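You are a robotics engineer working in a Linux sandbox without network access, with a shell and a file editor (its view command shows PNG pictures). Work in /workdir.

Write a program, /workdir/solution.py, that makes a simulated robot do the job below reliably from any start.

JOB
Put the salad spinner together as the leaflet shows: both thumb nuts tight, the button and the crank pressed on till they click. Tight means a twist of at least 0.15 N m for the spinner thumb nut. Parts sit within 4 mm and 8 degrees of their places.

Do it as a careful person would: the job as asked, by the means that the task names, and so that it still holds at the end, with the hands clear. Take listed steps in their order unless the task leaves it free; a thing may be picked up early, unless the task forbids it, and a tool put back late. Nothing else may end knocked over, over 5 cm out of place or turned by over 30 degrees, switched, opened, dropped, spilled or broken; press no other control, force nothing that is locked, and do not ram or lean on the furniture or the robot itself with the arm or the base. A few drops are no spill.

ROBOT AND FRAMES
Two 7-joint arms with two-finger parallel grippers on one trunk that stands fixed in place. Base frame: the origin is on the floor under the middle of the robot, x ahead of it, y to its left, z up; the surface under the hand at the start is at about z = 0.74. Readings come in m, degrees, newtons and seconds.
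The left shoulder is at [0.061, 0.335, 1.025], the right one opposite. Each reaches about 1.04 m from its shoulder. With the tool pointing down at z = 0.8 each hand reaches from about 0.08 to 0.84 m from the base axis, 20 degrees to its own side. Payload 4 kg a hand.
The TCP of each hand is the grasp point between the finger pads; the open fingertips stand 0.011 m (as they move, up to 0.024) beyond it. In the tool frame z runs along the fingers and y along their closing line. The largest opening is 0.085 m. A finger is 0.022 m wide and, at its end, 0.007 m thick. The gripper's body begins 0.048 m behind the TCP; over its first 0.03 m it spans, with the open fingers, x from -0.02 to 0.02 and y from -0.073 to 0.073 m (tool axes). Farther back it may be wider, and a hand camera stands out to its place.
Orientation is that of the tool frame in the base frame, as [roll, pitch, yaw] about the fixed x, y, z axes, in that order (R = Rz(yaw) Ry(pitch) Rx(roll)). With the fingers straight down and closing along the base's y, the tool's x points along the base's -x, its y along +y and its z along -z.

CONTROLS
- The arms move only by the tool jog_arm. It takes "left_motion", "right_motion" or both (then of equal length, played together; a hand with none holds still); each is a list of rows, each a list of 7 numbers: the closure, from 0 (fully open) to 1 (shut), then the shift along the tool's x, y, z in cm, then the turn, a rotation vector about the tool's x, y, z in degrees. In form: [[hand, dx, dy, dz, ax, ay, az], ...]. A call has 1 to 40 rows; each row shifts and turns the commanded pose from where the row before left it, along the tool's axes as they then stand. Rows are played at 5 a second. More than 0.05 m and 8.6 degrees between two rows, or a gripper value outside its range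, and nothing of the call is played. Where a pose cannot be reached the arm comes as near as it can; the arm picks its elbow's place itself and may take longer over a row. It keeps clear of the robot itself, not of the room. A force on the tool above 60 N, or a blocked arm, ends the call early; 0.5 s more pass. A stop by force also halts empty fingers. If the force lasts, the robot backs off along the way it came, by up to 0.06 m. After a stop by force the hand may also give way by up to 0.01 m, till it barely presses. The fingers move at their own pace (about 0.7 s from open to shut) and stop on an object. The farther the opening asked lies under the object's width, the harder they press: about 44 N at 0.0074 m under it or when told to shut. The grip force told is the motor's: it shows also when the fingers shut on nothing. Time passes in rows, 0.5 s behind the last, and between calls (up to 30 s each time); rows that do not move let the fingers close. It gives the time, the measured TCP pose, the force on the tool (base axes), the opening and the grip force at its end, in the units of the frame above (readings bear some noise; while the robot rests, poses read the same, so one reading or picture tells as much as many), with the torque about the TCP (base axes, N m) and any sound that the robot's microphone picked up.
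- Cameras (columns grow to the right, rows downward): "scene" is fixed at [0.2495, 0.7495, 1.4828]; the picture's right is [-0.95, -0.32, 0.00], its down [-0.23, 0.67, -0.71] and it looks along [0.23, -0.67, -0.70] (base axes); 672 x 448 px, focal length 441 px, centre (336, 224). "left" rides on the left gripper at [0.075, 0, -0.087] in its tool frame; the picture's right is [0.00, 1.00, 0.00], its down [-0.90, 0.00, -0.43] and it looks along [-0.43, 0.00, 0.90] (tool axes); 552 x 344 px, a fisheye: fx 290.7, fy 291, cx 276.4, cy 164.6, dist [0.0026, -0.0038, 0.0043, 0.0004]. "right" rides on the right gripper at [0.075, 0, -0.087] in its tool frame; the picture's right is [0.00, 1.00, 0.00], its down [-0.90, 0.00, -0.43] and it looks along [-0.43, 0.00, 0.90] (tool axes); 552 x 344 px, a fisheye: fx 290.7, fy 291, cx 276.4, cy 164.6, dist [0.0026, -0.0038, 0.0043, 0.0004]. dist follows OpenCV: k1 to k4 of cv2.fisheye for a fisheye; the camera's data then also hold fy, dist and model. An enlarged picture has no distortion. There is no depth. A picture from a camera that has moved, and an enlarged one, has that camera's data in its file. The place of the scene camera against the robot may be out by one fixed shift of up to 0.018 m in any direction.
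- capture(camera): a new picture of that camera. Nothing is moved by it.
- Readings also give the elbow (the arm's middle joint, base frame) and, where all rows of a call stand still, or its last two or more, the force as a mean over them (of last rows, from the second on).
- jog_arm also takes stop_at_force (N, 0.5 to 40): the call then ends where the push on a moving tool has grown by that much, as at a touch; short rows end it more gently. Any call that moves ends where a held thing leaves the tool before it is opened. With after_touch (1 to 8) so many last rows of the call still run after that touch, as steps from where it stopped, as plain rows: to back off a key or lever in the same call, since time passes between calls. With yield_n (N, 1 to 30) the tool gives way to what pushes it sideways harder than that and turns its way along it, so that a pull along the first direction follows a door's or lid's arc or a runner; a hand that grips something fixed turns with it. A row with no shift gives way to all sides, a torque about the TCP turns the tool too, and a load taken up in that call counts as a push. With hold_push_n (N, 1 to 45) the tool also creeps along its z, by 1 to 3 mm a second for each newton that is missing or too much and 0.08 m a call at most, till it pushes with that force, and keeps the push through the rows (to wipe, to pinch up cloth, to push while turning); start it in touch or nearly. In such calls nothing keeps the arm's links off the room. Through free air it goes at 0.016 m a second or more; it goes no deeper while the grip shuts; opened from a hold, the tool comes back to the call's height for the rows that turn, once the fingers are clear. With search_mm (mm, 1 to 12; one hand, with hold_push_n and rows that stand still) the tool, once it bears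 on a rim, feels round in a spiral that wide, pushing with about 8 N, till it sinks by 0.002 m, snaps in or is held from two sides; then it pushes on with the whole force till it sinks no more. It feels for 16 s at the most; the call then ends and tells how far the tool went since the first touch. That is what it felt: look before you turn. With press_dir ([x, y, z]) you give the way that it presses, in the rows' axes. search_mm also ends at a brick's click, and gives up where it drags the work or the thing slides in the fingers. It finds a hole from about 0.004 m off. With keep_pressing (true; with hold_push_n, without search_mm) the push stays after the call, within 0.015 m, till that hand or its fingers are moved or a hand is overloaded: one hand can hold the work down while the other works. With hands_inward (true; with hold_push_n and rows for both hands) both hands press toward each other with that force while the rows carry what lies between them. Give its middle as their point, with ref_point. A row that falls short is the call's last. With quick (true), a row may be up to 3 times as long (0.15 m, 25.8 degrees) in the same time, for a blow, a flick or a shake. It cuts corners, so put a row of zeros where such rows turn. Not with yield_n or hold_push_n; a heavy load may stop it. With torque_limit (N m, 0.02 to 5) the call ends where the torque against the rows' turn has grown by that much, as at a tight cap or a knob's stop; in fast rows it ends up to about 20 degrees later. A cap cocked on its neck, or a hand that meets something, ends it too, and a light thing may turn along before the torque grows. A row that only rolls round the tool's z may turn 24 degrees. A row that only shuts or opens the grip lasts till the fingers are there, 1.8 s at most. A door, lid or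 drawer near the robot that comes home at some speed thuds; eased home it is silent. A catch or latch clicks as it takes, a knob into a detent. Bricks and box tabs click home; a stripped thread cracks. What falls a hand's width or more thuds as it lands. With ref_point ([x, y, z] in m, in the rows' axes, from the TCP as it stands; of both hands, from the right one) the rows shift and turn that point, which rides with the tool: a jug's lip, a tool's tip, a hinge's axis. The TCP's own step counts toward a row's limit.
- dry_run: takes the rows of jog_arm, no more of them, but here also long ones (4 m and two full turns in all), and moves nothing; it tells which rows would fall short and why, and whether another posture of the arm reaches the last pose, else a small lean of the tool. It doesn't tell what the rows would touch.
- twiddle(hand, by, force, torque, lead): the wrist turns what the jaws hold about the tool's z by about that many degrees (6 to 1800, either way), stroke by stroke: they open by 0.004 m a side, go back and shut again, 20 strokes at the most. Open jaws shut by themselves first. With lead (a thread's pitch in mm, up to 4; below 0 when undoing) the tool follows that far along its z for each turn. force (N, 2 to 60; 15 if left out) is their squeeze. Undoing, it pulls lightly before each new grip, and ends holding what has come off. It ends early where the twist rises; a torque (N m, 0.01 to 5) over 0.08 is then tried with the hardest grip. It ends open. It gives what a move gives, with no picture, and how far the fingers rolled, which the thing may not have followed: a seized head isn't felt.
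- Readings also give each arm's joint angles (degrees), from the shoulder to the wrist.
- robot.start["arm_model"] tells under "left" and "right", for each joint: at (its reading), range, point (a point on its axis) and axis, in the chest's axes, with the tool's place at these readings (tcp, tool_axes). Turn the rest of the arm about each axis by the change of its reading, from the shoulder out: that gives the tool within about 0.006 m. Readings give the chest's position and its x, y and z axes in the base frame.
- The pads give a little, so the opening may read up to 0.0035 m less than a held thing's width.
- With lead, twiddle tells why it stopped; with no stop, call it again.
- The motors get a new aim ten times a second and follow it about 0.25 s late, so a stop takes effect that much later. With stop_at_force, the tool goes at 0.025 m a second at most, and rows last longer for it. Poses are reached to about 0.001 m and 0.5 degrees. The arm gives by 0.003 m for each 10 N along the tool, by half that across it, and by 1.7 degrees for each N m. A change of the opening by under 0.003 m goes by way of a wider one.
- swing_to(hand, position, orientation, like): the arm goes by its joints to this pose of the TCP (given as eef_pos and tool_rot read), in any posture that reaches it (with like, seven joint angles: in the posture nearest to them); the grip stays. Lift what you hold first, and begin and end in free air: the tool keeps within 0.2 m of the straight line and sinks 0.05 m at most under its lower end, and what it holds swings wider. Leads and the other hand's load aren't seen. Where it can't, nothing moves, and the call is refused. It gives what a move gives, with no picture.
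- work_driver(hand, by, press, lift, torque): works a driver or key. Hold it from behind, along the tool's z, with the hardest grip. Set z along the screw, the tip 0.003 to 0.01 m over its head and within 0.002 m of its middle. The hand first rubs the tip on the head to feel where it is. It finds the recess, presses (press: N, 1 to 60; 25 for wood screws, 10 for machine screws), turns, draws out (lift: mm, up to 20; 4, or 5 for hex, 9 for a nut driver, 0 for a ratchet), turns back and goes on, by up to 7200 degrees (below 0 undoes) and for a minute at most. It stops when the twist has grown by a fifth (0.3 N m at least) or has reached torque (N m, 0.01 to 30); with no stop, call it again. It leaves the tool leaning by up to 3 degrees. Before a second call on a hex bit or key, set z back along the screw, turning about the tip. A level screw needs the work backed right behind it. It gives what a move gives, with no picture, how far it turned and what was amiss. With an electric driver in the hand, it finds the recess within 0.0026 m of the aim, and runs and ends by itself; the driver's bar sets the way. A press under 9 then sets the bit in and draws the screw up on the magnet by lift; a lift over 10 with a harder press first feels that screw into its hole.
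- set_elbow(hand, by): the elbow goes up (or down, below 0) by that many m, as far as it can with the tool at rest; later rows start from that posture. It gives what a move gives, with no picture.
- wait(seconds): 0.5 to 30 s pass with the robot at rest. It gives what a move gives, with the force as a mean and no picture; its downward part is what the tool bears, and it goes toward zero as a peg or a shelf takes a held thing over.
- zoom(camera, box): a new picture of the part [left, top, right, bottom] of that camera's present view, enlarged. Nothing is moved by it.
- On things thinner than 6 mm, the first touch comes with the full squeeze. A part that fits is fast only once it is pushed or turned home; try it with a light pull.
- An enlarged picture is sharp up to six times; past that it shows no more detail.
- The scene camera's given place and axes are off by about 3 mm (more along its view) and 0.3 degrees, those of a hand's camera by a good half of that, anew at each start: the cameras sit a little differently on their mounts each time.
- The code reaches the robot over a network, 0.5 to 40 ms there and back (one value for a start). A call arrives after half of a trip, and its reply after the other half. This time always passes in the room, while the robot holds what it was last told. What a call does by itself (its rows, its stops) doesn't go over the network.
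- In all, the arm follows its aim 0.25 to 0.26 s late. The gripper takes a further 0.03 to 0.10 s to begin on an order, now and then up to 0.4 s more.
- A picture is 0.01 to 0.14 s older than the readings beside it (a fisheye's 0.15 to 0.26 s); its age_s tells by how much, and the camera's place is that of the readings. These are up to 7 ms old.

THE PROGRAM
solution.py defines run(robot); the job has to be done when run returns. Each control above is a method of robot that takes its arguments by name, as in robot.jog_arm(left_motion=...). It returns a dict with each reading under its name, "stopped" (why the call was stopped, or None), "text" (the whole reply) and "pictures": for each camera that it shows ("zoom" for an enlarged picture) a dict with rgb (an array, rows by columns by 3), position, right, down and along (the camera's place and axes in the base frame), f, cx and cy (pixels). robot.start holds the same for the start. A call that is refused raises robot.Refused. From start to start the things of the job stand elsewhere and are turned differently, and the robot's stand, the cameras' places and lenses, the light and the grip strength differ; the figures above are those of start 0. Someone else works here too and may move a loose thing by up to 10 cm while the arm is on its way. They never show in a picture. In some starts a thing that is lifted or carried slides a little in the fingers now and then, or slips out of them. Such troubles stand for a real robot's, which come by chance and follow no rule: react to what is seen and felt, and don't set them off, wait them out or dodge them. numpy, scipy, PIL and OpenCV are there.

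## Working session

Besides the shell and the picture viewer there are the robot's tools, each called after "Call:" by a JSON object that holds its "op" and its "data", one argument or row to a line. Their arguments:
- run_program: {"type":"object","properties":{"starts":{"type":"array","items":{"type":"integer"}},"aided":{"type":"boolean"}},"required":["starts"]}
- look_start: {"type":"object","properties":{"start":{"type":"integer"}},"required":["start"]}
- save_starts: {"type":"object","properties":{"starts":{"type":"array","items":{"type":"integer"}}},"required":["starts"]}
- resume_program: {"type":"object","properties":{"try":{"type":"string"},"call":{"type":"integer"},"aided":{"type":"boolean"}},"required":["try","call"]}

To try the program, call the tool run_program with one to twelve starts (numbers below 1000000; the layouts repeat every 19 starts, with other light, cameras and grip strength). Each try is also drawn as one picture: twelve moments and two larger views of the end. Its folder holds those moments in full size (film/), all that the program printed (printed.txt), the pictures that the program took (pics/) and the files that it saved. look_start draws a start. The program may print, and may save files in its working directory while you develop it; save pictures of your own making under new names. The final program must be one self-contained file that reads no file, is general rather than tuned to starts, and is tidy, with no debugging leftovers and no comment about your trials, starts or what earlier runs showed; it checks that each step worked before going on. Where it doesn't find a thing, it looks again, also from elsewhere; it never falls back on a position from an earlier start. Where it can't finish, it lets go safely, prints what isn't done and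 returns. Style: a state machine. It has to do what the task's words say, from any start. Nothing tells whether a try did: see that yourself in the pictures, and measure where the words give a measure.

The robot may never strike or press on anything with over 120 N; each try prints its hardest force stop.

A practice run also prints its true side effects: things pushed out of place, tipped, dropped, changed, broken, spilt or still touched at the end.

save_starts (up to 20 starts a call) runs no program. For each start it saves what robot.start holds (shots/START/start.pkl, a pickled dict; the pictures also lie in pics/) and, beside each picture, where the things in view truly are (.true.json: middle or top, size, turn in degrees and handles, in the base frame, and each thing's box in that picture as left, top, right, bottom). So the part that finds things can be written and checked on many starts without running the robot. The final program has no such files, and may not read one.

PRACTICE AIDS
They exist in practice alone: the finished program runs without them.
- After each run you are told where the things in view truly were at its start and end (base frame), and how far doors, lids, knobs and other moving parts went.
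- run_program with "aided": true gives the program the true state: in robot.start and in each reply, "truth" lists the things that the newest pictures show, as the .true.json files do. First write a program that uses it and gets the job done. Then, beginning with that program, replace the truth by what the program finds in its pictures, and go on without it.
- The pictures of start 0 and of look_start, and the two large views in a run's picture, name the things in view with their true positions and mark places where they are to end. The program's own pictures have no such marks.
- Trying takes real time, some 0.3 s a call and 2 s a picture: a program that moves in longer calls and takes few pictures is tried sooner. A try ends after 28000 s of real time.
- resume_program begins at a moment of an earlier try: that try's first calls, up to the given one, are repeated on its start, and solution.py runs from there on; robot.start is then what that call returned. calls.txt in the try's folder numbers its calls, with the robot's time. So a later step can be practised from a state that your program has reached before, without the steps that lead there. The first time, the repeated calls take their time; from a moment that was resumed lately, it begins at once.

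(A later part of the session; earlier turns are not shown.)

```bash
cd /workdir/dev; cat p5_plan.py
```

```text
# ---------------------------------------------------------------- the things on the table

class Thing:
    """Something on the table: its shape, its pose (None till it is found) and the attitudes of failed grasps."""

    def __init__(self, shape, T=None):
        self.shape, self.T = shape, T
        self.measured, self.failed = False, []

    @property
    def centre(self):
        return self.shape.centre(self.T)


def penalty(distance, margin):
    """The cost of coming near something: 0 outside the margin, 18 at a touch."""
    closeness = max(1 - np.min(distance / margin, initial=1.0), 0)
    return 3 * closeness ** 2 + 60 * max(closeness - 0.75, 0)


class Obstacles:
    """What the hand has to keep clear of: some things, a wall that may stand at y = right, and the leaflet, which
    may rise from x = far and leans back."""
    LEAFLET_SLOPE, LEAFLET_HEIGHT = 0.55, 0.265

    def __init__(self, things, right=-9.0, far=9.0):
        self.things, self.right, self.far = [thing for thing in things if thing.T is not None], right, far
        corners = [apply(thing.T, thing.shape.corners) for thing in self.things]
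        self.boxes = [(P.min(0) - 0.025, P.max(0) + 0.025) for P in corners]
        self.columns = [(thing.centre[:2], np.hypot(*(P - thing.centre).T[:2]).max(), P[:, 2].max())
                        for thing, P in zip(self.things, corners)]

    def ground(self, P):
        """The height of the table, or of the leaflet, under some points."""
        return TABLE + np.clip((P[:, 0] - self.far) / self.LEAFLET_SLOPE, 0, self.LEAFLET_HEIGHT)

    def crowding(self, P, margin):
        """The cost for some points of the hand to be where they are."""
        cost = penalty(P[:, 2] - self.ground(P), margin) + 300 * max(self.right - P[:, 1].min(), 0)
        low, high = P.min(0), P.max(0)
        for thing, (a, b) in zip(self.things, self.boxes):
            if (low < b).all() and (a < high).all():
                near = ((a < P) & (P < b)).all(1)
                Q = apply(inv(thing.T), P[near])
                cost += sum(penalty(solid.distance(Q), margin[near]) for solid in thing.shape.solids if len(Q))
        return cost

    def cost(self, hand, width, gap, budget):
        """The cost for the hand to be somewhere and to work its fingers between two openings.

        A cost over the budget is worked out only roughly, from a few points of the hand.
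        """
        skin, margin = hand_skin(width, gap)
        rough = self.crowding(apply(hand, skin[::11]), margin[::11])
        return rough if rough >= budget else self.crowding(apply(hand, skin), margin)

    def lift(self, P):
        """How far some points have to be raised to pass over everything."""
        needed = (np.maximum(self.ground(P), TABLE + 0.026) - P[:, 2]).max()
        for middle, radius, top in self.columns:
            over = np.linalg.norm(P[:, :2] - middle, axis=1) < radius + 0.025
            needed = max(needed, top - P[over, 2].min(initial=9.0))
        return needed + 0.016

    def hidden(self, P, eyes, radius):
        """For each eye, how much the things block its sight of a ball (0: not at all)."""
        lines = P + unit(eyes - P)[:, None] * np.arange(radius + 0.004, 0.16, 0.003)[:, None]
        blocked = np.zeros(len(eyes))
        for thing in self.things:
            if 0.03 < thing.shape.size < 0.3 and span(thing.centre, P) < 0.2:
                Q = apply(inv(thing.T), lines.reshape(-1, 3))
                nearest = np.min([solid.distance(Q).reshape(len(eyes), -1).min(1) for solid in thing.shape.solids], 0)
                blocked += np.clip(1 - nearest / radius, 0, 1)
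        return blocked


# ---------------------------------------------------------------- planning

HOPELESS = 22.0


def looking_pose(x, y, z, lean=0, yaw=180):
    """The hand pointing down and, by `lean`, toward its camera's side."""
    return frame(about(UP, yaw) @ about([0, 1, 0], lean) @ DOWN, [x, y, z])


def aimed(arm, T, P, pixel):
    """T shifted sideways so that the point P shows at a pixel of the hand's camera."""
    return shifted(T, P - arm.camera(T).on_level(pixel, P[2]))


def vantage_pair(arm, P, size, obstacles, z):
    """Two easy poses at the height z from which the hand's camera sees a thing from different sides."""
    poses = []
    for lean in (0, 18):
        T = looking_pose(0, 0, z, lean)
        camera = arm.camera(T)
        half = min(max(size / 2 * camera.f[0] / (camera.eye[2] - P[2]), 46), 120)
        poses += [aimed(arm, T, P, (camera.c[0] + u, v)) for u in (-150, -75, 0, 75, 150) for v in (60, 120, 175)
                  if half <= v <= max(250 - half, 120)]
    eyes = np.array([arm.camera(T).eye for T in poses])
    costs = 12 * obstacles.hidden(P, eyes, min(size / 2, 0.02))
    for k, T in enumerate(poses):
        costs[k] += (4 * arm.effort(T) + 0.3 * abs(angle(eyes[k] - P, UP) - 20) + 0.1 * angle(T[:3, 2], -UP)
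                     + 900 * max(0, obstacles.right + 0.105 - T[1, 3]) + 60 * max(0, arm.outward * (P[1] - T[1, 3]) - 0.1))
    pairs = itertools.permutations(range(len(poses)), 2)
    a, b = min(pairs, key=lambda pair: costs[pair[0]] + costs[pair[1]] + 15 * span(poses[pair[0]][:, 3], arm.T[:, 3])
               + abs(angle(eyes[pair[0]] - P, eyes[pair[1]] - P) - 33))
    return poses[a], poses[b]


class Grasp(NamedTuple):
    """How a part is held: the tool's pose in the part's frame, and the openings (m) to hold it and to reach for it."""
    hand: np.ndarray
    handle: Handle
    width: float
    gap: float

    @property
    def release(self):
        return self.width + 0.008

    def centred(self, held):
        """The part's pose in the tool's frame, as the closing fingers leave it."""
        pivot = apply(held, np.r_[self.handle.at, (self.handle.low + self.handle.high) / 2] * MM)
        if self.handle.flat:
            turn = swing(held[:3, 1], [0, np.sign(held[1, 1]), 0])
        else:
            turn = swing(held[:3, 2], unit(held[:3, 2] * [1, 0, 1]))
        return moved(held, pivot, np.r_[0, -pivot[1], 0, rotvec(turn)])


def around(handle, turn):
    """A frame on a handle's axis, turned about it."""
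    return frame(about(UP, turn), np.r_[handle.at, 0] * MM)


@functools.lru_cache(None)
def holds(handle, lean):
    """Ways to lay the pads on a handle, closing along its y, with the fingers leaning against it: (cost, tool pose)."""
    middle, reach = (handle.low + handle.high) / 2, reach_of_tips(handle.width * MM)
    axis = np.outer(np.arange(handle.low + 0.25, handle.high, 0.5), UP) * MM
    R, found = about([0, 1, 0], lean) @ DOWN, []
    for aside, deeper in itertools.product((0, -4, 4, -7, 7), (0, -2, 2, -4, 4, 6)):
        hand = frame(R, UP * middle * MM + R @ [aside * MM, 0, (middle - handle.tips + deeper) * MM - reach])
        x, _, z = apply(inv(hand), axis).T
        length = 0.5 * np.sum((np.abs(x) < 0.0105) & (z < reach))
        share = length / (handle.high - handle.tips)
        if length > 4.5 and share > 0.4:
            found.append((0.12 * abs(aside) + 0.2 * abs(deeper) + 3 * max(0, 1 - share), hand))
    return found


def ways_to_hold(arm, thing, obstacles, leans, steepest):
    """The ways for an arm to reach for a thing: (cost, handle, lean, turn about the handle)."""
    for rank, handle in enumerate(thing.shape.handles):
        for turn, lean in itertools.product(range(0, 360, 180 if handle.flat else 10), leans):
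            if holds(handle, lean):
                hand = thing.T @ around(handle, turn) @ holds(handle, lean)[0][1]
                slant = angle(hand[:3, 2], -UP)
                if slant <= steepest and obstacles.crowding(apply(hand, WRIST_SKIN), WRIST_MARGIN) < 60:
                    tried = sum(np.linalg.norm(rotvec(hand[:3, :3].T @ R)) < 0.5 for R in thing.failed)
                    yield rank + 0.012 * slant + 3 * tried + arm.effort(hand), handle, lean, turn


@functools.lru_cache(None)
def own_crowding(shape, handle, lean, k, turn, gap):
    """The cost of the rest of a part being near the fingers as they close on its handle by the hold number k."""
    hand, width = around(handle, turn) @ holds(handle, lean)[k][1], handle.width * MM
    inside = np.array([np.r_[handle.at, (handle.low + handle.high) / 2] * MM])
    shut, opened = (apply(hand, hand_skin(opening, opening)[0]) for opening in (width, gap))
    return sum(penalty(solid.distance(opened if solid.distance(inside)[0] < 0 else np.vstack([shut, opened])), 2 * MM)
               for solid in shape.solids)


def cost_of_taking(thing, handle, lean, k, turn, obstacles, budget):
    """The cost of closing the fingers on a thing by some hold, and the grasp with the best opening for it."""
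    hand, width, found = around(handle, turn) @ holds(handle, lean)[k][1], handle.width * MM, []
    for gap, cost in ((width + 0.014, 0.0), (width + 0.008, 0.8)):
        cost += own_crowding(thing.shape, handle, lean, k, 0 if thing.shape.round else turn, gap)
        if cost < budget:
            cost += obstacles.cost(thing.T @ hand, width, gap, budget - cost)
        found.append((cost, Grasp(hand, handle, width, gap)))
        budget = min(budget, cost)
    return min(found, key=lambda pair: pair[0])


def cheapest(options, further_cost):
    """Of (cost, option) pairs, the one with the least total; further_cost(option, budget) gives (cost, result)."""
    least, best = HOPELESS, None
    for cost, option in sorted(options, key=lambda pair: pair[0]):
        if cost >= least:
            break
        more, result = further_cost(option, least - cost)
        if cost + more < least:
            least, best = cost + more, result
    return least, best


def plan_seating(arm, shape, hand, width, seat, obstacles):
    """The cost of setting a held part into its seat, and its pose there: a round part may have any turn."""
    poses = [seat @ frame(about(UP, turn)) for turn in (range(0, 360, 10) if shape.round else [0])]
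    return cheapest([(arm.effort(T @ hand), T) for T in poses],
                    lambda T, budget: (obstacles.cost(T @ hand, width, width + 0.008, budget), T))


def plan_fitting(arm, thing, seat, obstacles):
    """A grasp with which a thing can be taken from where it is and set into its seat; None where there is none."""
    options, seatings = [], {}
    for cost, handle, lean, turn in ways_to_hold(arm, thing, obstacles, range(-30, 31, 10), 50):
        if handle is thing.shape.handles[0]:
            options += [(cost + 0.05 * abs(lean) + more, (handle, lean, k, turn))
                        for k, (more, _) in enumerate(holds(handle, lean))]

    def further_cost(option, budget):
        key = option[:3] if thing.shape.round else option
        cost, grasp = cost_of_taking(thing, *option, obstacles, budget - seatings.get(key, 0))
        if cost < budget and key not in seatings:
            seatings[key] = plan_seating(arm, thing.shape, grasp.hand, grasp.width, seat, obstacles)[0]
        return cost + seatings.get(key, 0), grasp

    return cheapest(options, further_cost)[1]


def resting_attitudes(thing, closing):
    """How a thing may be put down so that it is easier to take next time: (cost, rotation) pairs.

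    The last of them leaves it as it lies, and only brings it to a better spot.
    """
    if thing.shape is CRANK:
        better, halfway = [(0, CRANK_AT_REST)], [about([1, 0, 0], a) for a in (-90, 90)]
    elif not thing.shape.small:
        better, halfway = [(0, np.eye(3))], []
    else:
        better = [(cost, about(closing, a * s)) for cost, a in ((0, 0), (2.5, 12), (7, 24)) for s in (-1, 1)]
        halfway = [about(closing, a) for a in (-95, 95)]
    return better + [(8, R) for R in halfway if tilt(thing.T) > 108] + [(10, thing.T[:3, :3])]


def plan_turning(arm, thing, obstacles):
    """A grasp with which a thing can be put down in a better attitude, and that attitude; None where there is none."""
    options = []
    for cost, handle, lean, turn in ways_to_hold(arm, thing, obstacles, range(-180, 180, 8), 68):
        A = around(handle, turn)
        if abs((thing.T @ A)[2, 1]) < 0.3:
            for extra, R in resting_attitudes(thing, A[:3, 1]):
                slant = angle(R @ A[:3, :3] @ holds(handle, lean)[0][1][:3, 2], -UP)
                options += [(cost + extra + more + 0.012 * slant, (handle, lean, k, turn, R))
                            for k, (more, _) in enumerate(holds(handle, lean)) if slant <= 68]

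    def further_cost(option, budget):
        *hold, R = option
        cost, grasp = cost_of_taking(thing, *hold, obstacles, budget)
        if cost < budget:
            down = frame(R, [0.4, 0, TABLE - thing.shape.lowest(frame(R))])
            cost += Obstacles([]).cost(down @ grasp.hand, grasp.width, grasp.release, budget - cost)
        return cost, (grasp, R)

    return cheapest(options, further_cost)[1]


def cost_of_righting(arm, shape, T, obstacles):
    """How hard it will be to reach for a lying part from its head's side; 0 for one that stands."""
    if tilt(T) < 40:
        return 0.0
    z = -unit(unit(T[:3, 2] * [1, 1, 0]) + 0.8 * UP)
    y = unit(np.cross(UP, z))
    hands = [backed(frame(np.c_[np.cross(s * y, z), s * y, z], shape.centre(T)), 0.04) for s in (-1, 1)]
    return min(12, *(arm.effort(hand) + obstacles.cost(hand, 0.02, 0.02, 0) for hand in hands))


def plan_putting_down(arm, shape, hand, width, R, spots, obstacles, natural_yaw):
    """A pose for a held part with the attitude R (and any yaw) at one of some (cost, point) spots."""
    margin = np.full(len(shape.corners), 0.02)
    standing = Obstacles([thing for thing in obstacles.things if thing.shape is not BOARD])
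    options = []
    for yaw in range(0, 360, 20):
        turned = about(UP, yaw) @ R
        offset = np.r_[(turned @ shape.middle)[:2], shape.lowest(frame(turned))]
        awkward = 0 if shape.round else 0.03 * max(0, abs(wrap(yaw - natural_yaw)) - 30)
        for cost, P in spots:
            T = frame(turned, P - offset)
            options.append((cost + awkward + 0.004 * abs(wrap(heading((T @ hand)[:, 0]) - heading(arm.T[:, 0]))), T))

    def further_cost(T, budget):
        cost = arm.effort(T @ hand)
        if cost < budget:
            cost += standing.crowding(np.maximum(apply(T, shape.corners), [-9, -9, TABLE + 0.021]), margin)
        if cost < budget:
            cost += cost_of_righting(arm, shape, T, obstacles)
        if cost < budget:
            cost += obstacles.cost(T @ hand, width, width + 0.008, budget - cost)
        return cost, T

    return cheapest(options, further_cost)[1]
```

```bash
cd /workdir/dev; sed -n 1,330p p3_vision.py
```

```text
# ---------------------------------------------------------------- pictures

# Each colour's ranges: from hue, to hue, least saturation, least value. Glare shifts orange and yellow.
HUES = {'red': [(-25, 14, 0.38, 0.07)],
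        'orange': [(15, 29, 0.55, 0.07), (15, 38, 0.52, 0.97)],
        'yellow': [(37, 66, 0.5, 0.07), (48, 66, 0.3, 0.97)],
        'green': [(72, 160, 0.24, 0.07)],
        'blue': [(195, 240, 0.25, 0.07)],
        'purple': [(250, 348, 0.18, 0.07)]}


def disk(radius):
    size = 2 * max(int(round(radius)), 1) + 1
    return cv2.getStructuringElement(cv2.MORPH_ELLIPSE, (size, size))


def paint(image, uv, value):
    """Fills the convex hull of some pixel positions."""
    hull = cv2.convexHull(np.round(np.clip(uv, -2e4, 2e4) * 8).astype(np.int32))
    cv2.fillConvexPoly(image, hull, value, shift=3)


def sample(image, uv):
    uv = np.atleast_2d(uv).astype(np.float32)
    grid = uv if uv.ndim == 3 else uv[None]
    values = cv2.remap(image, grid[..., 0], grid[..., 1], cv2.INTER_LINEAR, borderMode=cv2.BORDER_REPLICATE)
    return values if uv.ndim == 3 else values[0]


def told_place(picture):
    u, _, vt = np.linalg.svd(np.array([picture['right'], picture['down'], picture['along']], float).T)
    return frame(u @ vt, picture['position'])


class Camera:
    """The lens of a picture at some place; `blind` marks the pixels that the hand and its load cover."""

    def __init__(self, picture, T):
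        self.f = np.array([picture['f'], picture.get('fy', picture['f'])], float)
        self.c = np.array([picture['cx'], picture['cy']], float) - 0.5
        self.dist = picture['dist'] if picture.get('model') == 'fisheye' else None
        self.height, self.width = picture['rgb'].shape[:2]
        self.blind = np.zeros((self.height, self.width), np.uint8)
        self.T = T

    @property
    def eye(self):
        return self.T[:3, 3]

    def bend(self, t):
        k = self.dist
        return t * (1 + k[0] * t ** 2 + k[1] * t ** 4 + k[2] * t ** 6 + k[3] * t ** 8)

    def project(self, P):
        Q = (np.asarray(P, float) - self.eye) @ self.T[:3, :3]
        if self.dist is None:
            return Q[..., :2] / np.maximum(Q[..., 2:], 1e-3) * self.f + self.c
        r = np.hypot(Q[..., 0], Q[..., 1]) + 1e-12
        return Q[..., :2] * (self.bend(np.arctan2(r, Q[..., 2])) / r)[..., None] * self.f + self.c

    def ray(self, uv):
        q = (np.asarray(uv, float) - self.c) / self.f
        if self.dist is None:
            return unit(np.append(q, 1.0)) @ self.T[:3, :3].T
        r = np.linalg.norm(q) + 1e-12
        t = r * r / self.bend(r)
        return np.append(q / r * np.sin(t), np.cos(t)) @ self.T[:3, :3].T

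    def on_level(self, uv, z):
        d = self.ray(uv)
        return self.eye + np.multiply.outer((z - self.eye[2]) / min(d[2], -1e-3), d)

    def scale(self, P):
        """Pixels per metre at a point."""
        return self.f[0] / np.linalg.norm(P - self.eye)

    def cover(self, bodies, T):
        for body in bodies:
            paint(self.blind, self.project(apply(T, body.corners if self.dist is None else body.skin(0.02))), 1)

    def sees(self, uv):
        inside = ((uv > 2) & (uv < [self.width - 3, self.height - 3])).all(-1)
        u, v = np.moveaxis(np.where(inside[..., None], uv + 0.5, 0).astype(int), -1, 0)
        return inside & (self.blind[v, u] == 0)


class View(Camera):
    """A picture, with its camera's place corrected by its calibration. `screens` are things that may hide others."""

    def __init__(self, picture, correction):
        self.told = told_place(picture)
        super().__init__(picture, self.told @ correction)
        self.rgb = np.ascontiguousarray(picture['rgb'], np.uint8)
        self.masks, self.screens = {}, []

    def tones(self):
        """The picture, smoothed, and with the shades brought up."""
        return np.sqrt(cv2.GaussianBlur(self.rgb.astype(np.float32), (0, 0), 0.9) + 10) * 20

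    def mask(self, colour):
        """The pixels of a colour; 'dark' is what is much darker than all around it."""
        if colour not in self.masks:
            rgb = cv2.GaussianBlur(self.rgb.astype(np.float32) / 255, (0, 0), 1.2 if self.dist is None else 0.5)
            hue, saturation, value = cv2.split(cv2.cvtColor(rgb, cv2.COLOR_RGB2HSV))
            if colour == 'dark':
                shrink = min(1.0, 600 * max(self.eye[2] - TABLE - 0.03, 0.1) / self.f[0])
                small = cv2.resize(value, None, fx=shrink, fy=shrink, interpolation=cv2.INTER_AREA)
                around = cv2.morphologyEx(cv2.medianBlur(small, 3), cv2.MORPH_CLOSE, disk(11))
                mask = value < 0.58 * cv2.resize(around, value.shape[::-1])
            else:
                mask = np.any([((hue - low) % 360 < high - low) & (saturation > pure) & (value > bright)
                               for low, high, pure, bright in HUES[colour]], 0)
            self.masks[colour] = (mask & (self.blind == 0)).astype(np.uint8)
        return self.masks[colour]

    def blob(self, shape, P):
        """The patch of a shape's colour near the point P, with its gaps filled; None where there is none."""
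        scale, mask = self.scale(P), self.mask(shape.colour)
        if shape.colour == 'dark' and self.dist is None:
            mask = cv2.morphologyEx(mask, cv2.MORPH_OPEN, disk(1.6 * MM * scale))
        mask = cv2.morphologyEx(mask, cv2.MORPH_CLOSE, disk(min(2.5 * MM * scale, 14)))
        u, v = self.project(P)
        reach = (0.5 * shape.size + 0.004) * scale
        best, most = None, 0.02 * (shape.size * scale) ** 2
        for line in cv2.findContours(mask, cv2.RETR_EXTERNAL, cv2.CHAIN_APPROX_SIMPLE)[0]:
            area = cv2.contourArea(line) + len(line) / 2
            if most < area < 2 * (shape.size * scale) ** 2:
                worth = area * (1 + min(cv2.pointPolygonTest(line, (u, v), True), 0) / reach)
                if worth > most:
                    best, most = line, worth
        return None if best is None else cv2.drawContours(np.zeros_like(mask), [best], 0, 1, -1)


# ---------------------------------------------------------------- fitting shapes to pictures

def along_loop(P, uv, spacing):
    """Evenly spaced points of a closed line, with their normals in the picture."""
    step, run = np.roll(uv, -1, 0) - uv, np.roll(P, -1, 0) - P
    length = np.linalg.norm(step, axis=1) + 1e-9
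    ends = np.cumsum(length)
    count = int(np.clip(ends[-1] / spacing, 12, 200))
    s = (np.arange(count) + 0.5) * ends[-1] / count
    i = np.searchsorted(ends, s)
    share = 1 - (ends[i] - s) / length[i]
    return P[i] + run[i] * share[:, None], step[i][:, ::-1] * [1, -1] / length[i, None]


def contour(shape, T, view):
    """The edges of a shape that a view shows.

    Gives their points, their outward normals in the picture, which of them border the shape's patch of colour,
    and which of them are crisp.
    """
    eye = apply(inv(T), view.eye)
    spacing = 7 if view.dist is None else 3
    lines, owners = [], []
    for k, body in enumerate(shape.bodies):
        if body.kind != 'faint':
            uv = view.project(apply(T, body.corners))
            hull = cv2.convexHull(uv.astype(np.float32), returnPoints=False)[:, 0]
            lines.append(along_loop(body.corners[hull], uv[hull], spacing))
            owners.append(k)
    for edge in shape.edges:
        if unit(eye - edge[0])[2] * (1 if edge[0, 2] else -1) > 0.15:
            lines.append(along_loop(edge, view.project(apply(T, edge)), spacing))
            owners.append(-1)
    if not lines:
        return np.zeros((0, 3)), np.zeros((0, 2)), np.zeros(0, bool), np.zeros(0, bool)
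    P, n = np.vstack([line[0] for line in lines]), np.vstack([line[1] for line in lines])
    owner = np.repeat(owners, [len(line[0]) for line in lines])
    kind = np.array([body.kind for body in shape.bodies] + ['edge'])[owner]
    keep, border = view.sees(view.project(apply(T, P))), (kind == 'plain') | (kind == 'toothed')
    behind = P + unit(P - eye) * shape.size
    for k, body in enumerate(shape.bodies):
        keep &= (owner == k) | ~body.hides(P, eye, -0.15 * MM)
        if shape.colour and body.kind != 'white':
            border &= (owner == k) | ~body.hides(behind, eye, -0.15 * MM)
    P = apply(T, P)
    for thing in view.screens:
        if thing.shape not in shape.piece_of:
            Q, eye = apply(inv(thing.T), P), apply(inv(thing.T), view.eye)
            for solid in thing.shape.solids:
                keep &= bool(solid.bore) | ~solid.hides(Q, eye, -0.3 * MM)
    return P[keep], n[keep], border[keep], kind[keep] != 'toothed'


def strongest_edges(view, uv, n, reach):
    """Along each normal: the offset of the best edge within reach (pixels), and how clear it is (0 to 1)."""
    half = int(np.ceil(reach)) + 3
    s = np.arange(-half, half + 1.0)
    line = uv[:, None] + s[None, :, None] * n[:, None]
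    side = n[:, None, ::-1] * [1.5, -1.5]
    profile = sum(sample(view.tones, line + k * side) for k in (-1, 0, 1)) / 3
    slope = np.linalg.norm(profile[:, 2:] - profile[:, :-2], axis=2)
    s = s[1:-1]
    peak = np.zeros_like(slope, bool)
    peak[:, 2:-2] = (slope[:, 2:-2] >= slope[:, 1:-3]) & (slope[:, 2:-2] > slope[:, 3:-1])
    score = peak * np.sqrt(slope) * np.exp(-0.5 * (s / reach) ** 2)
    i = np.clip(score.argmax(1), 2, len(s) - 3)
    rows = np.arange(len(uv))
    a, b, c = slope[rows, i - 1], slope[rows, i], slope[rows, i + 1]
    offset = s[i] + np.clip(0.5 * (a - c) / np.minimum(a - 2 * b + c, -1e-6), -0.5, 0.5)
    return offset, np.clip((b - 2) / 10, 0, 1) * (score.max(1) > 0)


def border_distance(blob):
    """For each pixel, how far outside a patch it lies (below 0 inside)."""
    outside, inside = (cv2.distanceTransform(m, cv2.DIST_L2, 5) for m in (1 - blob, blob))
    return np.where(blob > 0, 0.5 - inside, outside - 0.5).astype(np.float32)


def edge_rows(view, P, n, pivot):
    """How far points move along their normals in a view (pixels) for a shift, and for a turn about the pivot."""
    uv = view.project(P)
    slope = np.stack([((view.project(P + 1e-5 * e) - uv) * n).sum(1) / 1e-5 for e in np.eye(3)], 1)
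    return np.c_[slope, np.cross(P - pivot, slope)]


def misfits(shape, T, view, reach, border=None, rough=False):
    """Contour points with their normals, how far off the picture shows them (pixels), and weights.

    The border of the colour patch stands in for ragged edges; a rough fit goes by that border alone.
    """
    P, n, outer, crisp = contour(shape, T, view)
    if len(P) == 0:
        return P, n, np.zeros(0), np.zeros(0)
    uv = view.project(P)
    if rough:
        offset, weight = np.zeros(len(P)), np.zeros(len(P))
    else:
        offset, weight = strongest_edges(view, uv, n, max(reach * view.scale(shape.centre(T)), 2.0))
        weight *= crisp
    if border is not None:
        use = outer & (rough | ~crisp)
        offset[use], weight[use] = -sample(border, uv)[use], 1.0
    return P, n, offset, weight


def robust_step(A, r, weight, width, stiffness, pull):
    """Least squares with a prior (stiffness, pull), in which residuals far over their width count little."""
    x = np.zeros(A.shape[1])
    for _ in range(4):
        w = weight / (1 + ((r - A @ x) / width) ** 2) / (2 * width) ** 2
        x = np.linalg.solve((A.T * w) @ A + stiffness, (A.T * w) @ r + stiffness @ pull)
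    return x


def moved(T, pivot, x):
    """T turned about a point by x[3:] and shifted by x[:3]."""
    R = rot(x[3:])
    return frame(R, pivot - R @ pivot + x[:3]) @ T


def slack(shifts, turns, axes=np.eye(3)):
    """A prior: how far a pose may be off along (mm) and about (degrees) some axes."""
    K = np.zeros((6, 6))
    K[:3, :3] = axes @ np.diag((np.array(shifts) * MM) ** -2.0) @ axes.T
    K[3:, 3:] = axes @ np.diag(np.radians(turns) ** -2.0) @ axes.T
    return K


FREE = slack((15, 15, 10), (25, 25, 25))
LEVEL = slack((15, 15, 10), (0.01, 0.01, 25))


def refine(shape, T, views, reaches, prior=FREE, borders=None, rough=False, about_pose=None):
    """Moves a pose till the shape's edges lie on those in the views; reaches (mm) are the search ranges in turn."""
    home = T if about_pose is None else about_pose
    for reach in np.array(reaches) * MM:
        pivot, terms = shape.centre(T), []
        for view, border in zip(views, borders or [None] * len(views)):
            P, n, offset, weight = misfits(shape, T, view, reach, border, rough)
            width = max(0.4 * reach * view.scale(pivot), 1.0)
            terms.append((edge_rows(view, P, n, pivot), offset, weight, np.full(len(P), width)))
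        pull = np.r_[shape.centre(home) - pivot, rotvec(home[:3, :3] @ T[:3, :3].T)]
        T = moved(T, pivot, robust_step(*(np.concatenate(column) for column in zip(*terms)), prior, pull))
    return T


def agreement(shape, T, views, within=0.3):
    """The share of a shape's crisp edges that the views show in their places (within mm), and their number."""
    found, count = 0.0, 0
    for view in views:
        P, n, _, crisp = contour(shape, T, view)
        if crisp.any():
            width = max(within * MM * view.scale(shape.centre(T)), 1.0)
            offset, weight = strongest_edges(view, view.project(P[crisp]), n[crisp], 2.5 * width)
            found += (np.minimum(2 * weight, 1) * np.exp(-0.5 * (offset / width) ** 2)).sum()
            count += int(crisp.sum())
    return found / (count + 8), count


def presence(shape, T, views):
    """How surely the views show a shape at a pose (0 to 1), going by its edges and by the colour within them."""
    if shape.colour in HUES:
        shown = []
        for view in views:
            P, n, _, crisp = contour(shape, T, view)
            inward = view.project(P) - n * MM * view.scale(shape.centre(T))
            shown.append(sample(view.mask(shape.colour), inward[crisp]) if crisp.any() else [])
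        if np.sum(np.concatenate(shown)) < 0.3 * len(np.concatenate(shown)):
            return 0.0
    return agreement(shape, T, views, 0.45)[0]


def best_fit(shape, starts, views, prior, reaches=(2, 1.3, 0.8, 0.5)):
    """Refines some poses of a shape; gives the presence of the best one, and that pose."""
    poses = [refine(shape, T, views, reaches, prior) for T in starts]
    return max(((presence(shape, T, views), T) for T in poses), key=lambda pair: pair[0])


class Patch:
    """A shape's patch of colour in a view, cut out small for comparing it with drawn outlines."""
    SIDE = 72

    def __init__(self, shape, view, blob, P):
        self.shape, self.view, self.blob = shape, view, blob
        rows, columns = np.nonzero(blob)
        self.middle = np.array([columns.mean(), rows.mean()])
        self.zoom = self.SIDE / (1.7 * shape.size * view.scale(P))
        ticks = (np.arange(self.SIDE) - self.SIDE / 2) / self.zoom
        grid = np.stack(np.meshgrid(ticks, ticks), -1) + self.middle
        self.open = view.sees(grid)
        self.seen = (sample(blob.astype(np.float32), grid) > 0.5) & self.open

    def border(self):
```

```bash
cd /workdir/dev; sed -n 330,615p p3_vision.py; sed -n 298,312p p6_job.py; cat replay.py; cat /tmp/c1.py /tmp/c2.py
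```

```text
    def border(self):
        return border_distance(self.blob)

    def drawn(self, T):
        image, eye = np.zeros((self.SIDE, self.SIDE), np.uint8), apply(inv(T), self.view.eye)
        for body in sorted(self.shape.bodies, key=lambda b: -np.linalg.norm(b.corners.mean(0) - eye)):
            uv = (self.view.project(apply(T, body.corners)) - self.middle) * self.zoom + self.SIDE / 2
            paint(image, uv, int(body.kind != 'white'))
        return (image > 0) & self.open

    def overlap(self, T):
        drawn = self.drawn(T)
        return (drawn & self.seen).sum() / max((drawn | self.seen).sum(), 1)

    def miss(self, T):
        """How far the drawn outline's middle lies from that of the patch (pixels of the view)."""
        rows, columns = np.nonzero(self.drawn(T))
        if len(rows) == 0:
            return np.zeros(2)
        return (np.array([columns.mean(), rows.mean()]) - self.SIDE / 2) / self.zoom


def meeting_point(lines, near):
    """The point nearest to some (origin, direction) lines; where they leave it open, nearest to `near`."""
    A, b = 1e-3 * np.eye(3), 1e-3 * near
    for origin, d in lines:
        across = np.eye(3) - np.outer(d, d)
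        A, b = A + across, b + across @ origin
    return np.linalg.solve(A, b)


def attitudes(shape):
    """The ways in which a shape may stand or lie."""
    if shape is CRANK:
        rests = [np.eye(3), CRANK_AT_REST, about([0, 1, 0], 38), about([0, 1, 0], 209),
                 about([1, 0, 0], 90), about([1, 0, 0], -90)]
        return [about(UP, yaw) @ R for R in rests for yaw in range(0, 360, 18)]
    if not shape.small:
        return [np.eye(3)]
    tilts = [(0, 1), (20, 6), (42, 10), (66, 12), (90, 14)]
    if len(shape.bodies) > 1:
        tilts += [(114, 12), (138, 8), (160, 5), (180, 1)]
    return [about(level(360 * k / count), degrees) for degrees, count in tilts for k in range(count)]


def poses_by_colour(shape, views, P, keep=3):
    """Fits a coloured shape near P to its patches in the views. Gives (overlap, pose) pairs and the patches."""
    blobs = [(view, view.blob(shape, P)) for view in views]
    patches = [Patch(shape, view, blob, P) for view, blob in blobs if blob is not None]
    if len(patches) < min(2, len(views)):
        return [], patches
    P = meeting_point([(p.view.eye, p.view.ray(p.middle)) for p in patches], P)
    tried = []
    for R in attitudes(shape):
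        T = frame(R, P - R @ shape.middle)
        lines = [(p.view.eye, p.view.ray(p.view.project(P) - p.miss(T))) for p in patches]
        T = shifted(T, meeting_point(lines, P) - P)
        tried.append((np.mean([p.overlap(T) for p in patches]) + 0.02 * (tilt(T) < 1), T))
    views, borders = [p.view for p in patches], [p.border for p in patches]
    axes, starts = 2 if shape.round else slice(3), []
    for _, T in sorted(tried, key=lambda pair: -pair[0]):
        if len(starts) < keep and all(np.linalg.norm((T - S)[:3, axes]) > 0.5 for S in starts):
            starts.append(T)
    poses = [refine(shape, T, views, (4, 3, 2, 1.5), borders=borders, rough=True) for T in starts]
    if shape.round:
        poses.append(refine(shape, tried[0][1], views, (4, 3, 2, 1.5), LEVEL, borders, rough=True))
    return sorted(((np.mean([p.overlap(T) for p in patches]), T) for T in poses), key=lambda pair: -pair[0]), patches


def hollowness(shape, T, views):
    """How much darker the middle of a part's foot looks than its rim; None where no view shows the foot."""
    found = []
    for view in views:
        facing = -unit(view.eye - T[:3, 3]) @ T[:3, 2]
        if facing > 0.14:
            hole, rim = (sample(view.rgb, view.project(apply(T, ring(r, 0)))).mean(1) for r in (2, 6))
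            found.append((facing, 1 - np.percentile(hole, 30) / (np.median(rim) + 1)))
    return max(found)[1] if found else None


def upside_down(shape, T, views):
    """Whether the views show a part's socket at the end that T takes for its head."""
    if not shape.socket:
        return False
    foot, head = (hollowness(shape, S, views) for S in (T, shape.flipped(T)))
    return (0.22 if head is None else head) > (0.22 if foot is None else foot)


def levelled(shape, T):
    return moved(T, shape.centre(T), np.r_[0, 0, 0, rotvec(swing(T[:3, 2], UP))])


def polish(shape, T, views, reaches, borders=None):
    """Refines a pose; one that is all but level is taken to stand flat."""
    if tilt(T) < 0.1 and shape.small:
        T = refine(shape, T, views, reaches, LEVEL, borders)
    T = refine(shape, T, views, reaches, borders=borders)
    if tilt(T) < 0.17 / shape.size:
        T = refine(shape, levelled(shape, T), views, reaches[-2:], LEVEL, borders)
    return T


def measure(shape, T, views):
    """The pose of a loose part from enlarged pictures, given about where it is: (quality from 0 to 1, pose)."""
    if shape is LID:
        return measure_lid(T, views)
    if shape.colour is None:
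        starts = [T] if shape.round else [T, T @ frame(about(UP, 180), 2 * shape.middle * [1, 1, 0])]
        starts = [shifted(S, [0, 0, dz]) for S in starts for dz in (0, -0.005, 0.005)]
        poses = [polish(shape, S, views, (8, 6, 4, 3, 2, 1.2, 0.8, 0.5)) for S in starts]
        return max(((agreement(shape, S, views, 0.5)[0], S) for S in poses), key=lambda pair: pair[0])
    poses, patches = poses_by_colour(shape, views, shape.centre(T), 7)
    if not poses:
        return 0.0, T

    trust = 0.35 if shape.colour == 'dark' else 0.6

    def rated(S):
        S = polish(shape, S, [p.view for p in patches], (2, 1.3, 0.8, 0.5), [p.border for p in patches])
        fit = trust * np.mean([p.overlap(S) for p in patches]) + (1 - trust) * agreement(shape, S, views)[0]
        resting = tilt(S) < 1 or abs(tilt(S) - 90) < 4
        return fit + 0.02 * resting - 10 * max(0.0, TABLE - 0.004 - shape.lowest(S)), S

    starts = [S for overlap, S in poses if overlap > poses[0][0] - 0.12]
    if shape.colour == 'dark':
        starts += [shape.flipped(S) for S in starts if tilt(S) > 45 and shape.socket]
        starts = [shifted(S, UP * rise) for S in starts for rise in (0, 0.003, 0.006)]
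    quality, T = max(map(rated, starts), key=lambda pair: pair[0])
    nudges = [moved(T, apply(T, [0, 0, 0.006]), np.r_[0, 0, 0, level(a) * 0.22]) for a in range(0, 360, 60)]
    sight = sum(unit(view.eye - shape.centre(T)) for view in views)
    nudges += [shifted(T, sight / sight[2] * (z - shape.lowest(T))) for z in FLOORS]
    quality, T = max([(quality, T), *map(rated, nudges)], key=lambda pair: pair[0])
    if upside_down(shape, T, views):
        T = polish(shape, shape.flipped(T), views, (0.7, 0.5))
    return quality, T


def measure_lid(T, views):
    poses, _ = poses_by_colour(LID_OUTLINE, views, LID.centre(T))
    if poses and poses[0][0] > 0.8:
        T = poses[0][1]
    rim, pegs = Shape('rim', None, [], LID.edges[:2]), Shape('pegs', None, LID.bodies, LID.edges[2:])
    T = refine(rim, T, views, (3, 2, 1, 0.7))
    turned = [T @ frame(about(UP, yaw)) for yaw in range(0, 360, 4)]
    turned.sort(key=lambda S: -agreement(pegs, S, views, 0.8)[0])
    poses = [polish(LID, S, views, (2.5, 1.5, 1, 0.7, 0.5)) for S in turned[:4]]
    T = max(poses, key=lambda S: agreement(pegs, S, views)[0])
    return agreement(LID, T, views, 0.5)[0], T


def adjust_mount(shape, T, views, correction, reaches, borders=None, floor=None):
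    """Refines a pose together with the correction of the camera's place on its mount.

    floor: the height of what the thing stands on, where that is known.
    """
    prior = np.zeros((12, 12))
    prior[:6, :6] = FREE if floor is None else slack((15, 15, 0.02), (25, 25, 25))
    prior[6:, 6:] = slack((1.5, 1.5, 1.5), (0.2, 0.2, 0.2))
    for reach in np.array(reaches) * MM:
        pivot, terms = shape.centre(T), []
        for view, border in zip(views, borders or [None] * len(views)):
            P, n, offset, weight = misfits(shape, T, view, reach, border, border is not None)
            own, axes = -edge_rows(view, P, n, view.eye), view.T[:3, :3]
            rows = np.c_[edge_rows(view, P, n, pivot), own[:, :3] @ axes, own[:, 3:] @ axes]
            terms.append((rows, offset, weight, np.full(len(P), max(0.4 * reach * view.scale(pivot), 1.5))))
        rise = 0 if floor is None else floor - T[2, 3]
        pull = np.r_[UP * rise, np.zeros(3), -correction[:3, 3], -rotvec(correction[:3, :3])]
        x = robust_step(*(np.concatenate(column) for column in zip(*terms)), prior, pull)
        T, correction = moved(T, pivot, x[:6]), correction @ frame(rot(x[9:]), x[6:9])
        for view in views:
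            view.T = view.told @ correction
    return T, correction


def calibration(shape, T, views):
    """How a hand's camera sits on its mount, from views of the disc or the lid from several sides; None if unclear."""
    outline = LID_OUTLINE if shape is LID else shape
    poses, patches = poses_by_colour(outline, views, shape.centre(T))
    if len(patches) < len(views):
        return None
    T, correction = adjust_mount(outline, poses[0][1], views, np.eye(4), (6, 4, 3, 2, 1.5), [p.border for p in patches])
    T, correction = adjust_mount(shape, measure(shape, T, views)[1], views, correction, (1.5, 1, 0.7, 0.5))
    floor = min(FLOORS, key=lambda z: abs(z - T[2, 3]))
    lies_flat = tilt(T) < 1 and abs(floor - T[2, 3]) < 0.0035
    T, correction = adjust_mount(shape, T, views, correction, (0.7, 0.5, 0.4, 0.4), floor=floor if lies_flat else None)
    return correction if min(agreement(shape, T, [view], 0.5)[0] for view in views) > 0.5 else None


# ---------------------------------------------------------------- finding things on the table

WORK_AREA = np.array([[0.16, -0.76], [0.86, 0.76]])


def nearest_views(views, P, count):
    seeing = [view for view in views if view.sees(view.project(P + ring(8, 0)[::8])).all()]
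    return sorted(seeing, key=lambda view: np.linalg.norm(view.eye - P))[:count]


def spots_by_colour(shape, views, top):
    """Points below the height `top` where several views show a patch of the shape's colour and size."""
    heights = np.arange(TABLE + 0.004, top, 0.004)
    soft = [cv2.GaussianBlur(view.mask(shape.colour).astype(np.float32), (0, 0), 1.5) for view in views]
    spots = []
    for view in views:
        _, _, stats, middles = cv2.connectedComponentsWithStats(view.mask(shape.colour))
        for (_, _, width, height, area), uv in zip(stats[1:], middles[1:]):
            line = view.on_level(uv, heights)
            size = shape.size * view.scale(line[2])
            if not (0.035 * size ** 2 < area and max(width, height) < 1.9 * size
                    and (WORK_AREA[0] < line[2, :2]).all() and (line[2, :2] < WORK_AREA[1]).all()):
                continue
            votes, voters = np.zeros(len(line)), np.full(len(line), 0.5)
            for other, image in zip(views, soft):
                if other is not view:
                    seen = other.sees(other.project(line)) * (np.linalg.norm(line - other.eye, axis=1) < 0.62)
                    votes, voters = votes + seen * sample(image, other.project(line)), voters + seen
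            score = votes / voters - 0.5 * np.abs(heights - TABLE - 0.014)
            spots.append((score.max() * min(1.0, area / (0.2 * size ** 2)), line[score.argmax()]))
    distinct = []
    for score, P in sorted(spots, key=lambda pair: -pair[0]):
        if score > 0.08 and all(span(P, Q) > 0.55 * shape.size for Q in distinct):
            distinct.append(P)
    return distinct


def edge_map(views, z, step):
    """The work area from above at one height: the edges' strengths, with their directions doubled (two layers)."""
    xs, ys = (np.arange(a, b, step) for a, b in WORK_AREA.T)
    grid = np.stack([*np.meshgrid(xs, ys, indexing='ij'), np.full((len(xs), len(ys)), z)], -1)
    total, count = np.zeros(grid.shape[:2], np.complex64), np.full(grid.shape[:2], 0.3, np.float32)
    for view in views:
        uv = view.project(grid)
        weight = cv2.erode(view.sees(uv).astype(np.float32), disk(2))
        weight *= ((view.eye[2] - z) / np.linalg.norm(grid - view.eye, axis=-1)) ** 4
        image = sample(view.tones, uv)
        square = ((np.gradient(image, axis=0) + 1j * np.gradient(image, axis=1)) ** 2).sum(2)
        total += weight * square / (np.abs(square) + 6)
        count += weight
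    total /= count
    return [cv2.GaussianBlur(np.ascontiguousarray(layer), (0, 0), 0.8) for layer in (total.real, total.imag)]


def spots_by_edges(shape, views, floor, count):
    """Level poses of a shape standing at about the height `floor`, where the views show the outline of its top."""
    step, loop = (0.004 if shape.size > 0.3 else 0.002), shape.edges[0]
    layers = edge_map(views, floor + loop[0, 2], step)
    half = int(shape.size / 2 / step) + 2
    best, yaws = np.full(layers[0].shape, -1, np.float32), np.zeros(layers[0].shape)
    for yaw in [0] if shape.round else np.arange(0, 180, 2 if shape.size > 0.3 else 4):
        flat = ((loop - shape.middle) @ about(UP, yaw).T)[:, :2] / step + half
        at, n = along_loop(flat, flat, 1.0)
        kernel = np.zeros((2 * half + 1, 2 * half + 1), np.complex64)
        np.add.at(kernel, tuple(np.round(at).astype(int).T), (n[:, 0] + 1j * n[:, 1]) ** 2 / len(n))
        score = sum(cv2.filter2D(layer, -1, np.ascontiguousarray(part), borderType=cv2.BORDER_CONSTANT)
                    for layer, part in zip(layers, (kernel.real, kernel.imag)))
        yaws[score > best] = yaw
        best = np.maximum(best, score)
    found = []
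    for _ in range(count):
        i, j = np.unravel_index(best.argmax(), best.shape)
        R = about(UP, yaws[i, j])
        middle = np.r_[WORK_AREA[0] + np.array([i, j]) * step, floor]
        found.append((float(best[i, j]), frame(R, middle - R @ shape.middle * [1, 1, 0])))
        cv2.circle(best, (int(j), int(i)), int(0.3 * shape.size / step), -1, -1)
    return found


def sightings(shape, views, taken, top=TABLE + 0.06):
    """Likely poses of a shape in some whole pictures, best first; `taken(P)` tells where it need not be sought."""
    found = []
    if shape.colour is None:
        for floor in np.arange(TABLE + 0.004, top - 0.03, 0.03) if shape is not BOWL else [TABLE]:
            for score, T in spots_by_edges(shape, views, floor, 6):
                near = nearest_views(views, shape.centre(T), 3)
                if score > 0.1 and near and not taken(shape.centre(T)):
                    T = refine(shape, T, near, (6, 4, 3), slack((5, 5, 4), (3, 3, 3)))
                    found.append((score + 0.3 * agreement(shape, T, near)[0], T))
    else:
        outline = LID_OUTLINE if shape is LID else shape
        for P in [P for P in spots_by_colour(outline, views, top) if not taken(P)][:6]:
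            near = nearest_views(views, P, 3)
            for overlap, T in poses_by_colour(outline, near, P, 1)[0][:1] if near else []:
                above = outline.lowest(T) - TABLE
                if overlap > 0.4 and above > -0.015:
                    found.append((overlap - 4 * max(0.0, above - 0.014) * (top < TABLE + 0.1), T))
    return sorted(found, key=lambda pair: -pair[0])
        for part in sorted(self.parts, key=lambda part: -part.shape.size):
            for T in self.leads(part.shape, views, known)[:1]:
                part.T = T
                known.append(part)
        return self.prepare

    def prepare(self):
        """Picks the arm for the next part, and lets it measure the part's seat."""
        if self.part.T is None:
            return self.search
        self.employ(self.arm_for(self.part.centre))
        if self.seat is None:
            views = self.view_spinner()
            if not self.gauge_spinner(views, self.done):
                views = self.relocate_spinner()
"""replay.py RUNDIR STATEFILE : runs one state offline on the logged replies"""
import os,sys,glob
os.environ.setdefault('DEVLOG','/dev/stdout')
exec(open('/workdir/dev/lib.py').read())
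exec(compile(open('/workdir/dev/h.py').read(),'h.py','exec'))
def replies(d):
    out={}; f=open(d+'/replies.pkl','rb')
    while True:
        try: n,r=pickle.load(f)
        except EOFError: return out
        out[n]=r
def decoded(r):
    r=dict(r)
    if r.get('pictures'): r['pictures']={k:dict(p,rgb=cv2.imdecode(p['rgb'],1)) for k,p in r['pictures'].items()}
    return r
class Tape:
    class Refused(Exception): pass
    def __init__(s,d,n): s.R=replies(d); s.n=n; s.start=decoded(s.R[min(s.R)])
    def __getattr__(s,name):
        def call(**kw):
            s.n+=1; r=decoded(s.R[s.n])
            if 'refused' in r: raise s.Refused(r['refused'])
            return r
        return call
def rundir(run,s): return glob.glob(f'/workdir/runs/{run:03d}_start{s}')[0]
def state(run,s,n,name='*'):
    global PROXY
    d=rundir(run,s); PROXY=Proxy(Tape(d,n),n); job=Job.__new__(Job)
    job.__dict__.update(Loader(open(sorted(glob.glob(f'{d}/states/{n:04d}_{name}.pkl'))[0],'rb')).load()); return job
def states(run,s,name): return [int(os.path.basename(f)[:4]) for f in sorted(glob.glob(f'{rundir(run,s)}/states/*_{name}.pkl'))]
def quiet():
    global LOG; LOG=open(os.devnull,'w')
def spy(name,store):
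    f=globals()[name]
    def g(*a,**k):
        r=f(*a,**k); store.append((a,r)); return r
    globals()[name]=g
quiet()
CAL={}
for s in (3,5,6,7,8,12,13,16,18):
    job=state(19,s,0,'survey'); got=[]; orig=calibration
    def calibration(shape,T,views,orig=orig):
        got.append((job.arm.side,shape.name,T,[ (dict(rgb=v.rgb,f=v.f[0],fy=v.f[1],cx=v.c[0]+.5,cy=v.c[1]+.5,position=v.told[:3,3],right=v.told[:3,0],down=v.told[:3,1],along=v.told[:3,2]),v.blind) for v in views],[t for t in PROXY.truth if t['name']==TRUE_NAMES.get(shape.name,shape.name)]))
        if len(got)==2: raise StopIteration
        return orig(shape,T,views)
    try: job.survey()
    except StopIteration: pass
    calibration=orig; CAL[s]=got
pickle.dump(CAL,open('/tmp/cal19.pkl','wb'))
quiet()
CAL=pickle.load(open('/tmp/cal19.pkl','rb'))
def mk(L):
    out=[]
    for p,b in L:
        v=View(p,np.eye(4)); v.blind=b; out.append(v)
    return out
st=[]; spy('adjust_mount',st)
for s,got in CAL.items():
    for side,name,T,L,tr in got:
        sh=LID if name=='lid' else DISC; st.clear(); V=mk(L); c=calibration(sh,T,V)
        print(s,side[0],name[:4],'true foot',tr[0]['foot_top_z'][0],tr[0]['tilt'],'|',*['z%.1f t%.1f c%s'%(r[0][2,3]*1e3,tilt(r[0]),r[1][:3,3]*1e3) for a,r in st[1:]],'err',(sh.centre(st[-1][1][0])-tr[0]['centre'])[:2]*1e3,'agr',[round(float(agreement(sh,st[-1][1][0],[v],.5)[0]),2) for v in V])
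```

```bash
cd /workdir/dev; for f in c1 c2; do (echo "exec(open('/workdir/dev/replay.py').read())"; cat /tmp/$f.py) > /tmp/${f}r.py; done; time python3 /tmp/c1r.py 2>&1 | tail -5; time python3 /tmp/c2r.py 2>&1 | tail -20
```

```text
3 r lid true foot 0.748 0 | z746.1 t1.9 c[-0.5 -0.4  1.8] z746.1 t1.9 c[-0.5 -0.4  1.8] err [0.8 0.1] agr [0.9, 0.64, 0.84]
3 l driv true foot 0.748 0 | z746.9 t0.2 c[ 0.9  0.3 -1.1] z748.0 t0.2 c[ 0.9  0.6 -2. ] err [-1. -0.] agr [0.9, 0.8, 0.88]
5 r lid true foot 0.748 0 | z748.3 t0.1 c[-0.8  0.8  0.7] z748.0 t0.1 c[-0.7  0.6  1. ] err [0.5 0.5] agr [0.91, 0.82, 0.84]
5 l driv true foot 0.748 0 | z746.5 t0.2 c[-0.9  0.1 -2.2] z748.0 t0.1 c[-0.9  0.6 -3.5] err [-0.9 -0.3] agr [0.89, 0.76, 0.88]
6 r lid true foot 0.748 0 | z747.8 t0.4 c[-0.8 -0.5  4.9] z748.0 t0.4 c[-0.8 -0.4  4.7] err [0.3 0.6] agr [0.93, 0.82, 0.86]
6 l driv true foot 0.748 0 | z746.8 t0.2 c[-1.2  0.1  0.9] z748.0 t0.3 c[-1.3  0.5 -0.1] err [-0.8 -1.1] agr [0.89, 0.77, 0.88]
7 r lid true foot 0.748 0 | z746.0 t2.0 c[ 0.1 -0.6  0.9] z746.0 t2.0 c[ 0.1 -0.6  0.9] err [ 0.8 -0.3] agr [0.88, 0.66, 0.85]
7 l driv true foot 0.748 0 | z746.9 t0.2 c[ 0.1 -0.8 -1.1] z748.0 t0.1 c[ 0.1 -0.5 -2. ] err [-0.1  1.2] agr [0.88, 0.8, 0.86]
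8 r lid true foot 0.748 0 | z746.6 t1.3 c[-0.4 -0.2  2.1] z747.9 t0.2 c[-0.3  0.   0.6] err [0.5 0.3] agr [0.93, 0.83, 0.84]
8 l driv true foot 0.748 0 | z747.4 t0.2 c[-0.  -0.6  0.8] z748.0 t0.1 c[-0.  -0.4  0.3] err [ 0.9 -1.3] agr [0.9, 0.86, 0.9]
12 r lid true foot 0.748 0 | z745.7 t1.7 c[-0.3  0.1  2.1] z745.7 t1.7 c[-0.3  0.1  2.1] err [ 0.9 -0.2] agr [0.9, 0.65, 0.86]
12 l driv true foot 0.748 0 | z747.4 t0.2 c[ 0.2 -0.3  0.7] z748.0 t0.2 c[ 0.1 -0.1  0.2] err [-0.3 -0.1] agr [0.9, 0.9, 0.91]
13 r lid true foot 0.748 0 | z748.3 t0.0 c[ 0.  -0.6  8.2] z748.0 t0.0 c[ 0.1 -0.7  8.5] err [ 0.1 -0. ] agr [0.93, 0.83, 0.86]
13 l driv true foot 0.748 0 | z747.1 t0.1 c[-0.2 -0.4 -1.1] z748.0 t0.0 c[-0.1 -0.1 -1.9] err [ 0.7 -0.6] agr [0.9, 0.85, 0.91]
16 r lid true foot 0.748 0 | z745.6 t2.0 c[ 0.3 -2.1  2.6] z745.6 t2.0 c[ 0.3 -2.1  2.6] err [ 0.4 -0. ] agr [0.87, 0.67, 0.86]
16 l driv true foot 0.748 0 | z747.0 t0.1 c[-0.4 -0.6 -2.3] z748.0 t0.1 c[-0.4 -0.2 -3.1] err [ 0.9 -0.8] agr [0.91, 0.84, 0.9]
18 r lid true foot 0.748 0 | z745.6 t2.1 c[-0.  -0.9  1.3] z745.6 t2.2 c[-0.  -0.9  1.3] err [0.7 0. ] agr [0.89, 0.64, 0.84]
18 l driv true foot 0.748 0 | z746.4 t0.2 c[ 0.4  0.3 -0.8] z748.0 t0.1 c[ 0.3  0.6 -2.2] err [-0.2  0.8] agr [0.89, 0.79, 0.88]
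real	0m51.793s
user	0m50.272s
sys	0m2.584s

real	0m45.655s
user	0m44.328s
sys	0m1.822s
```

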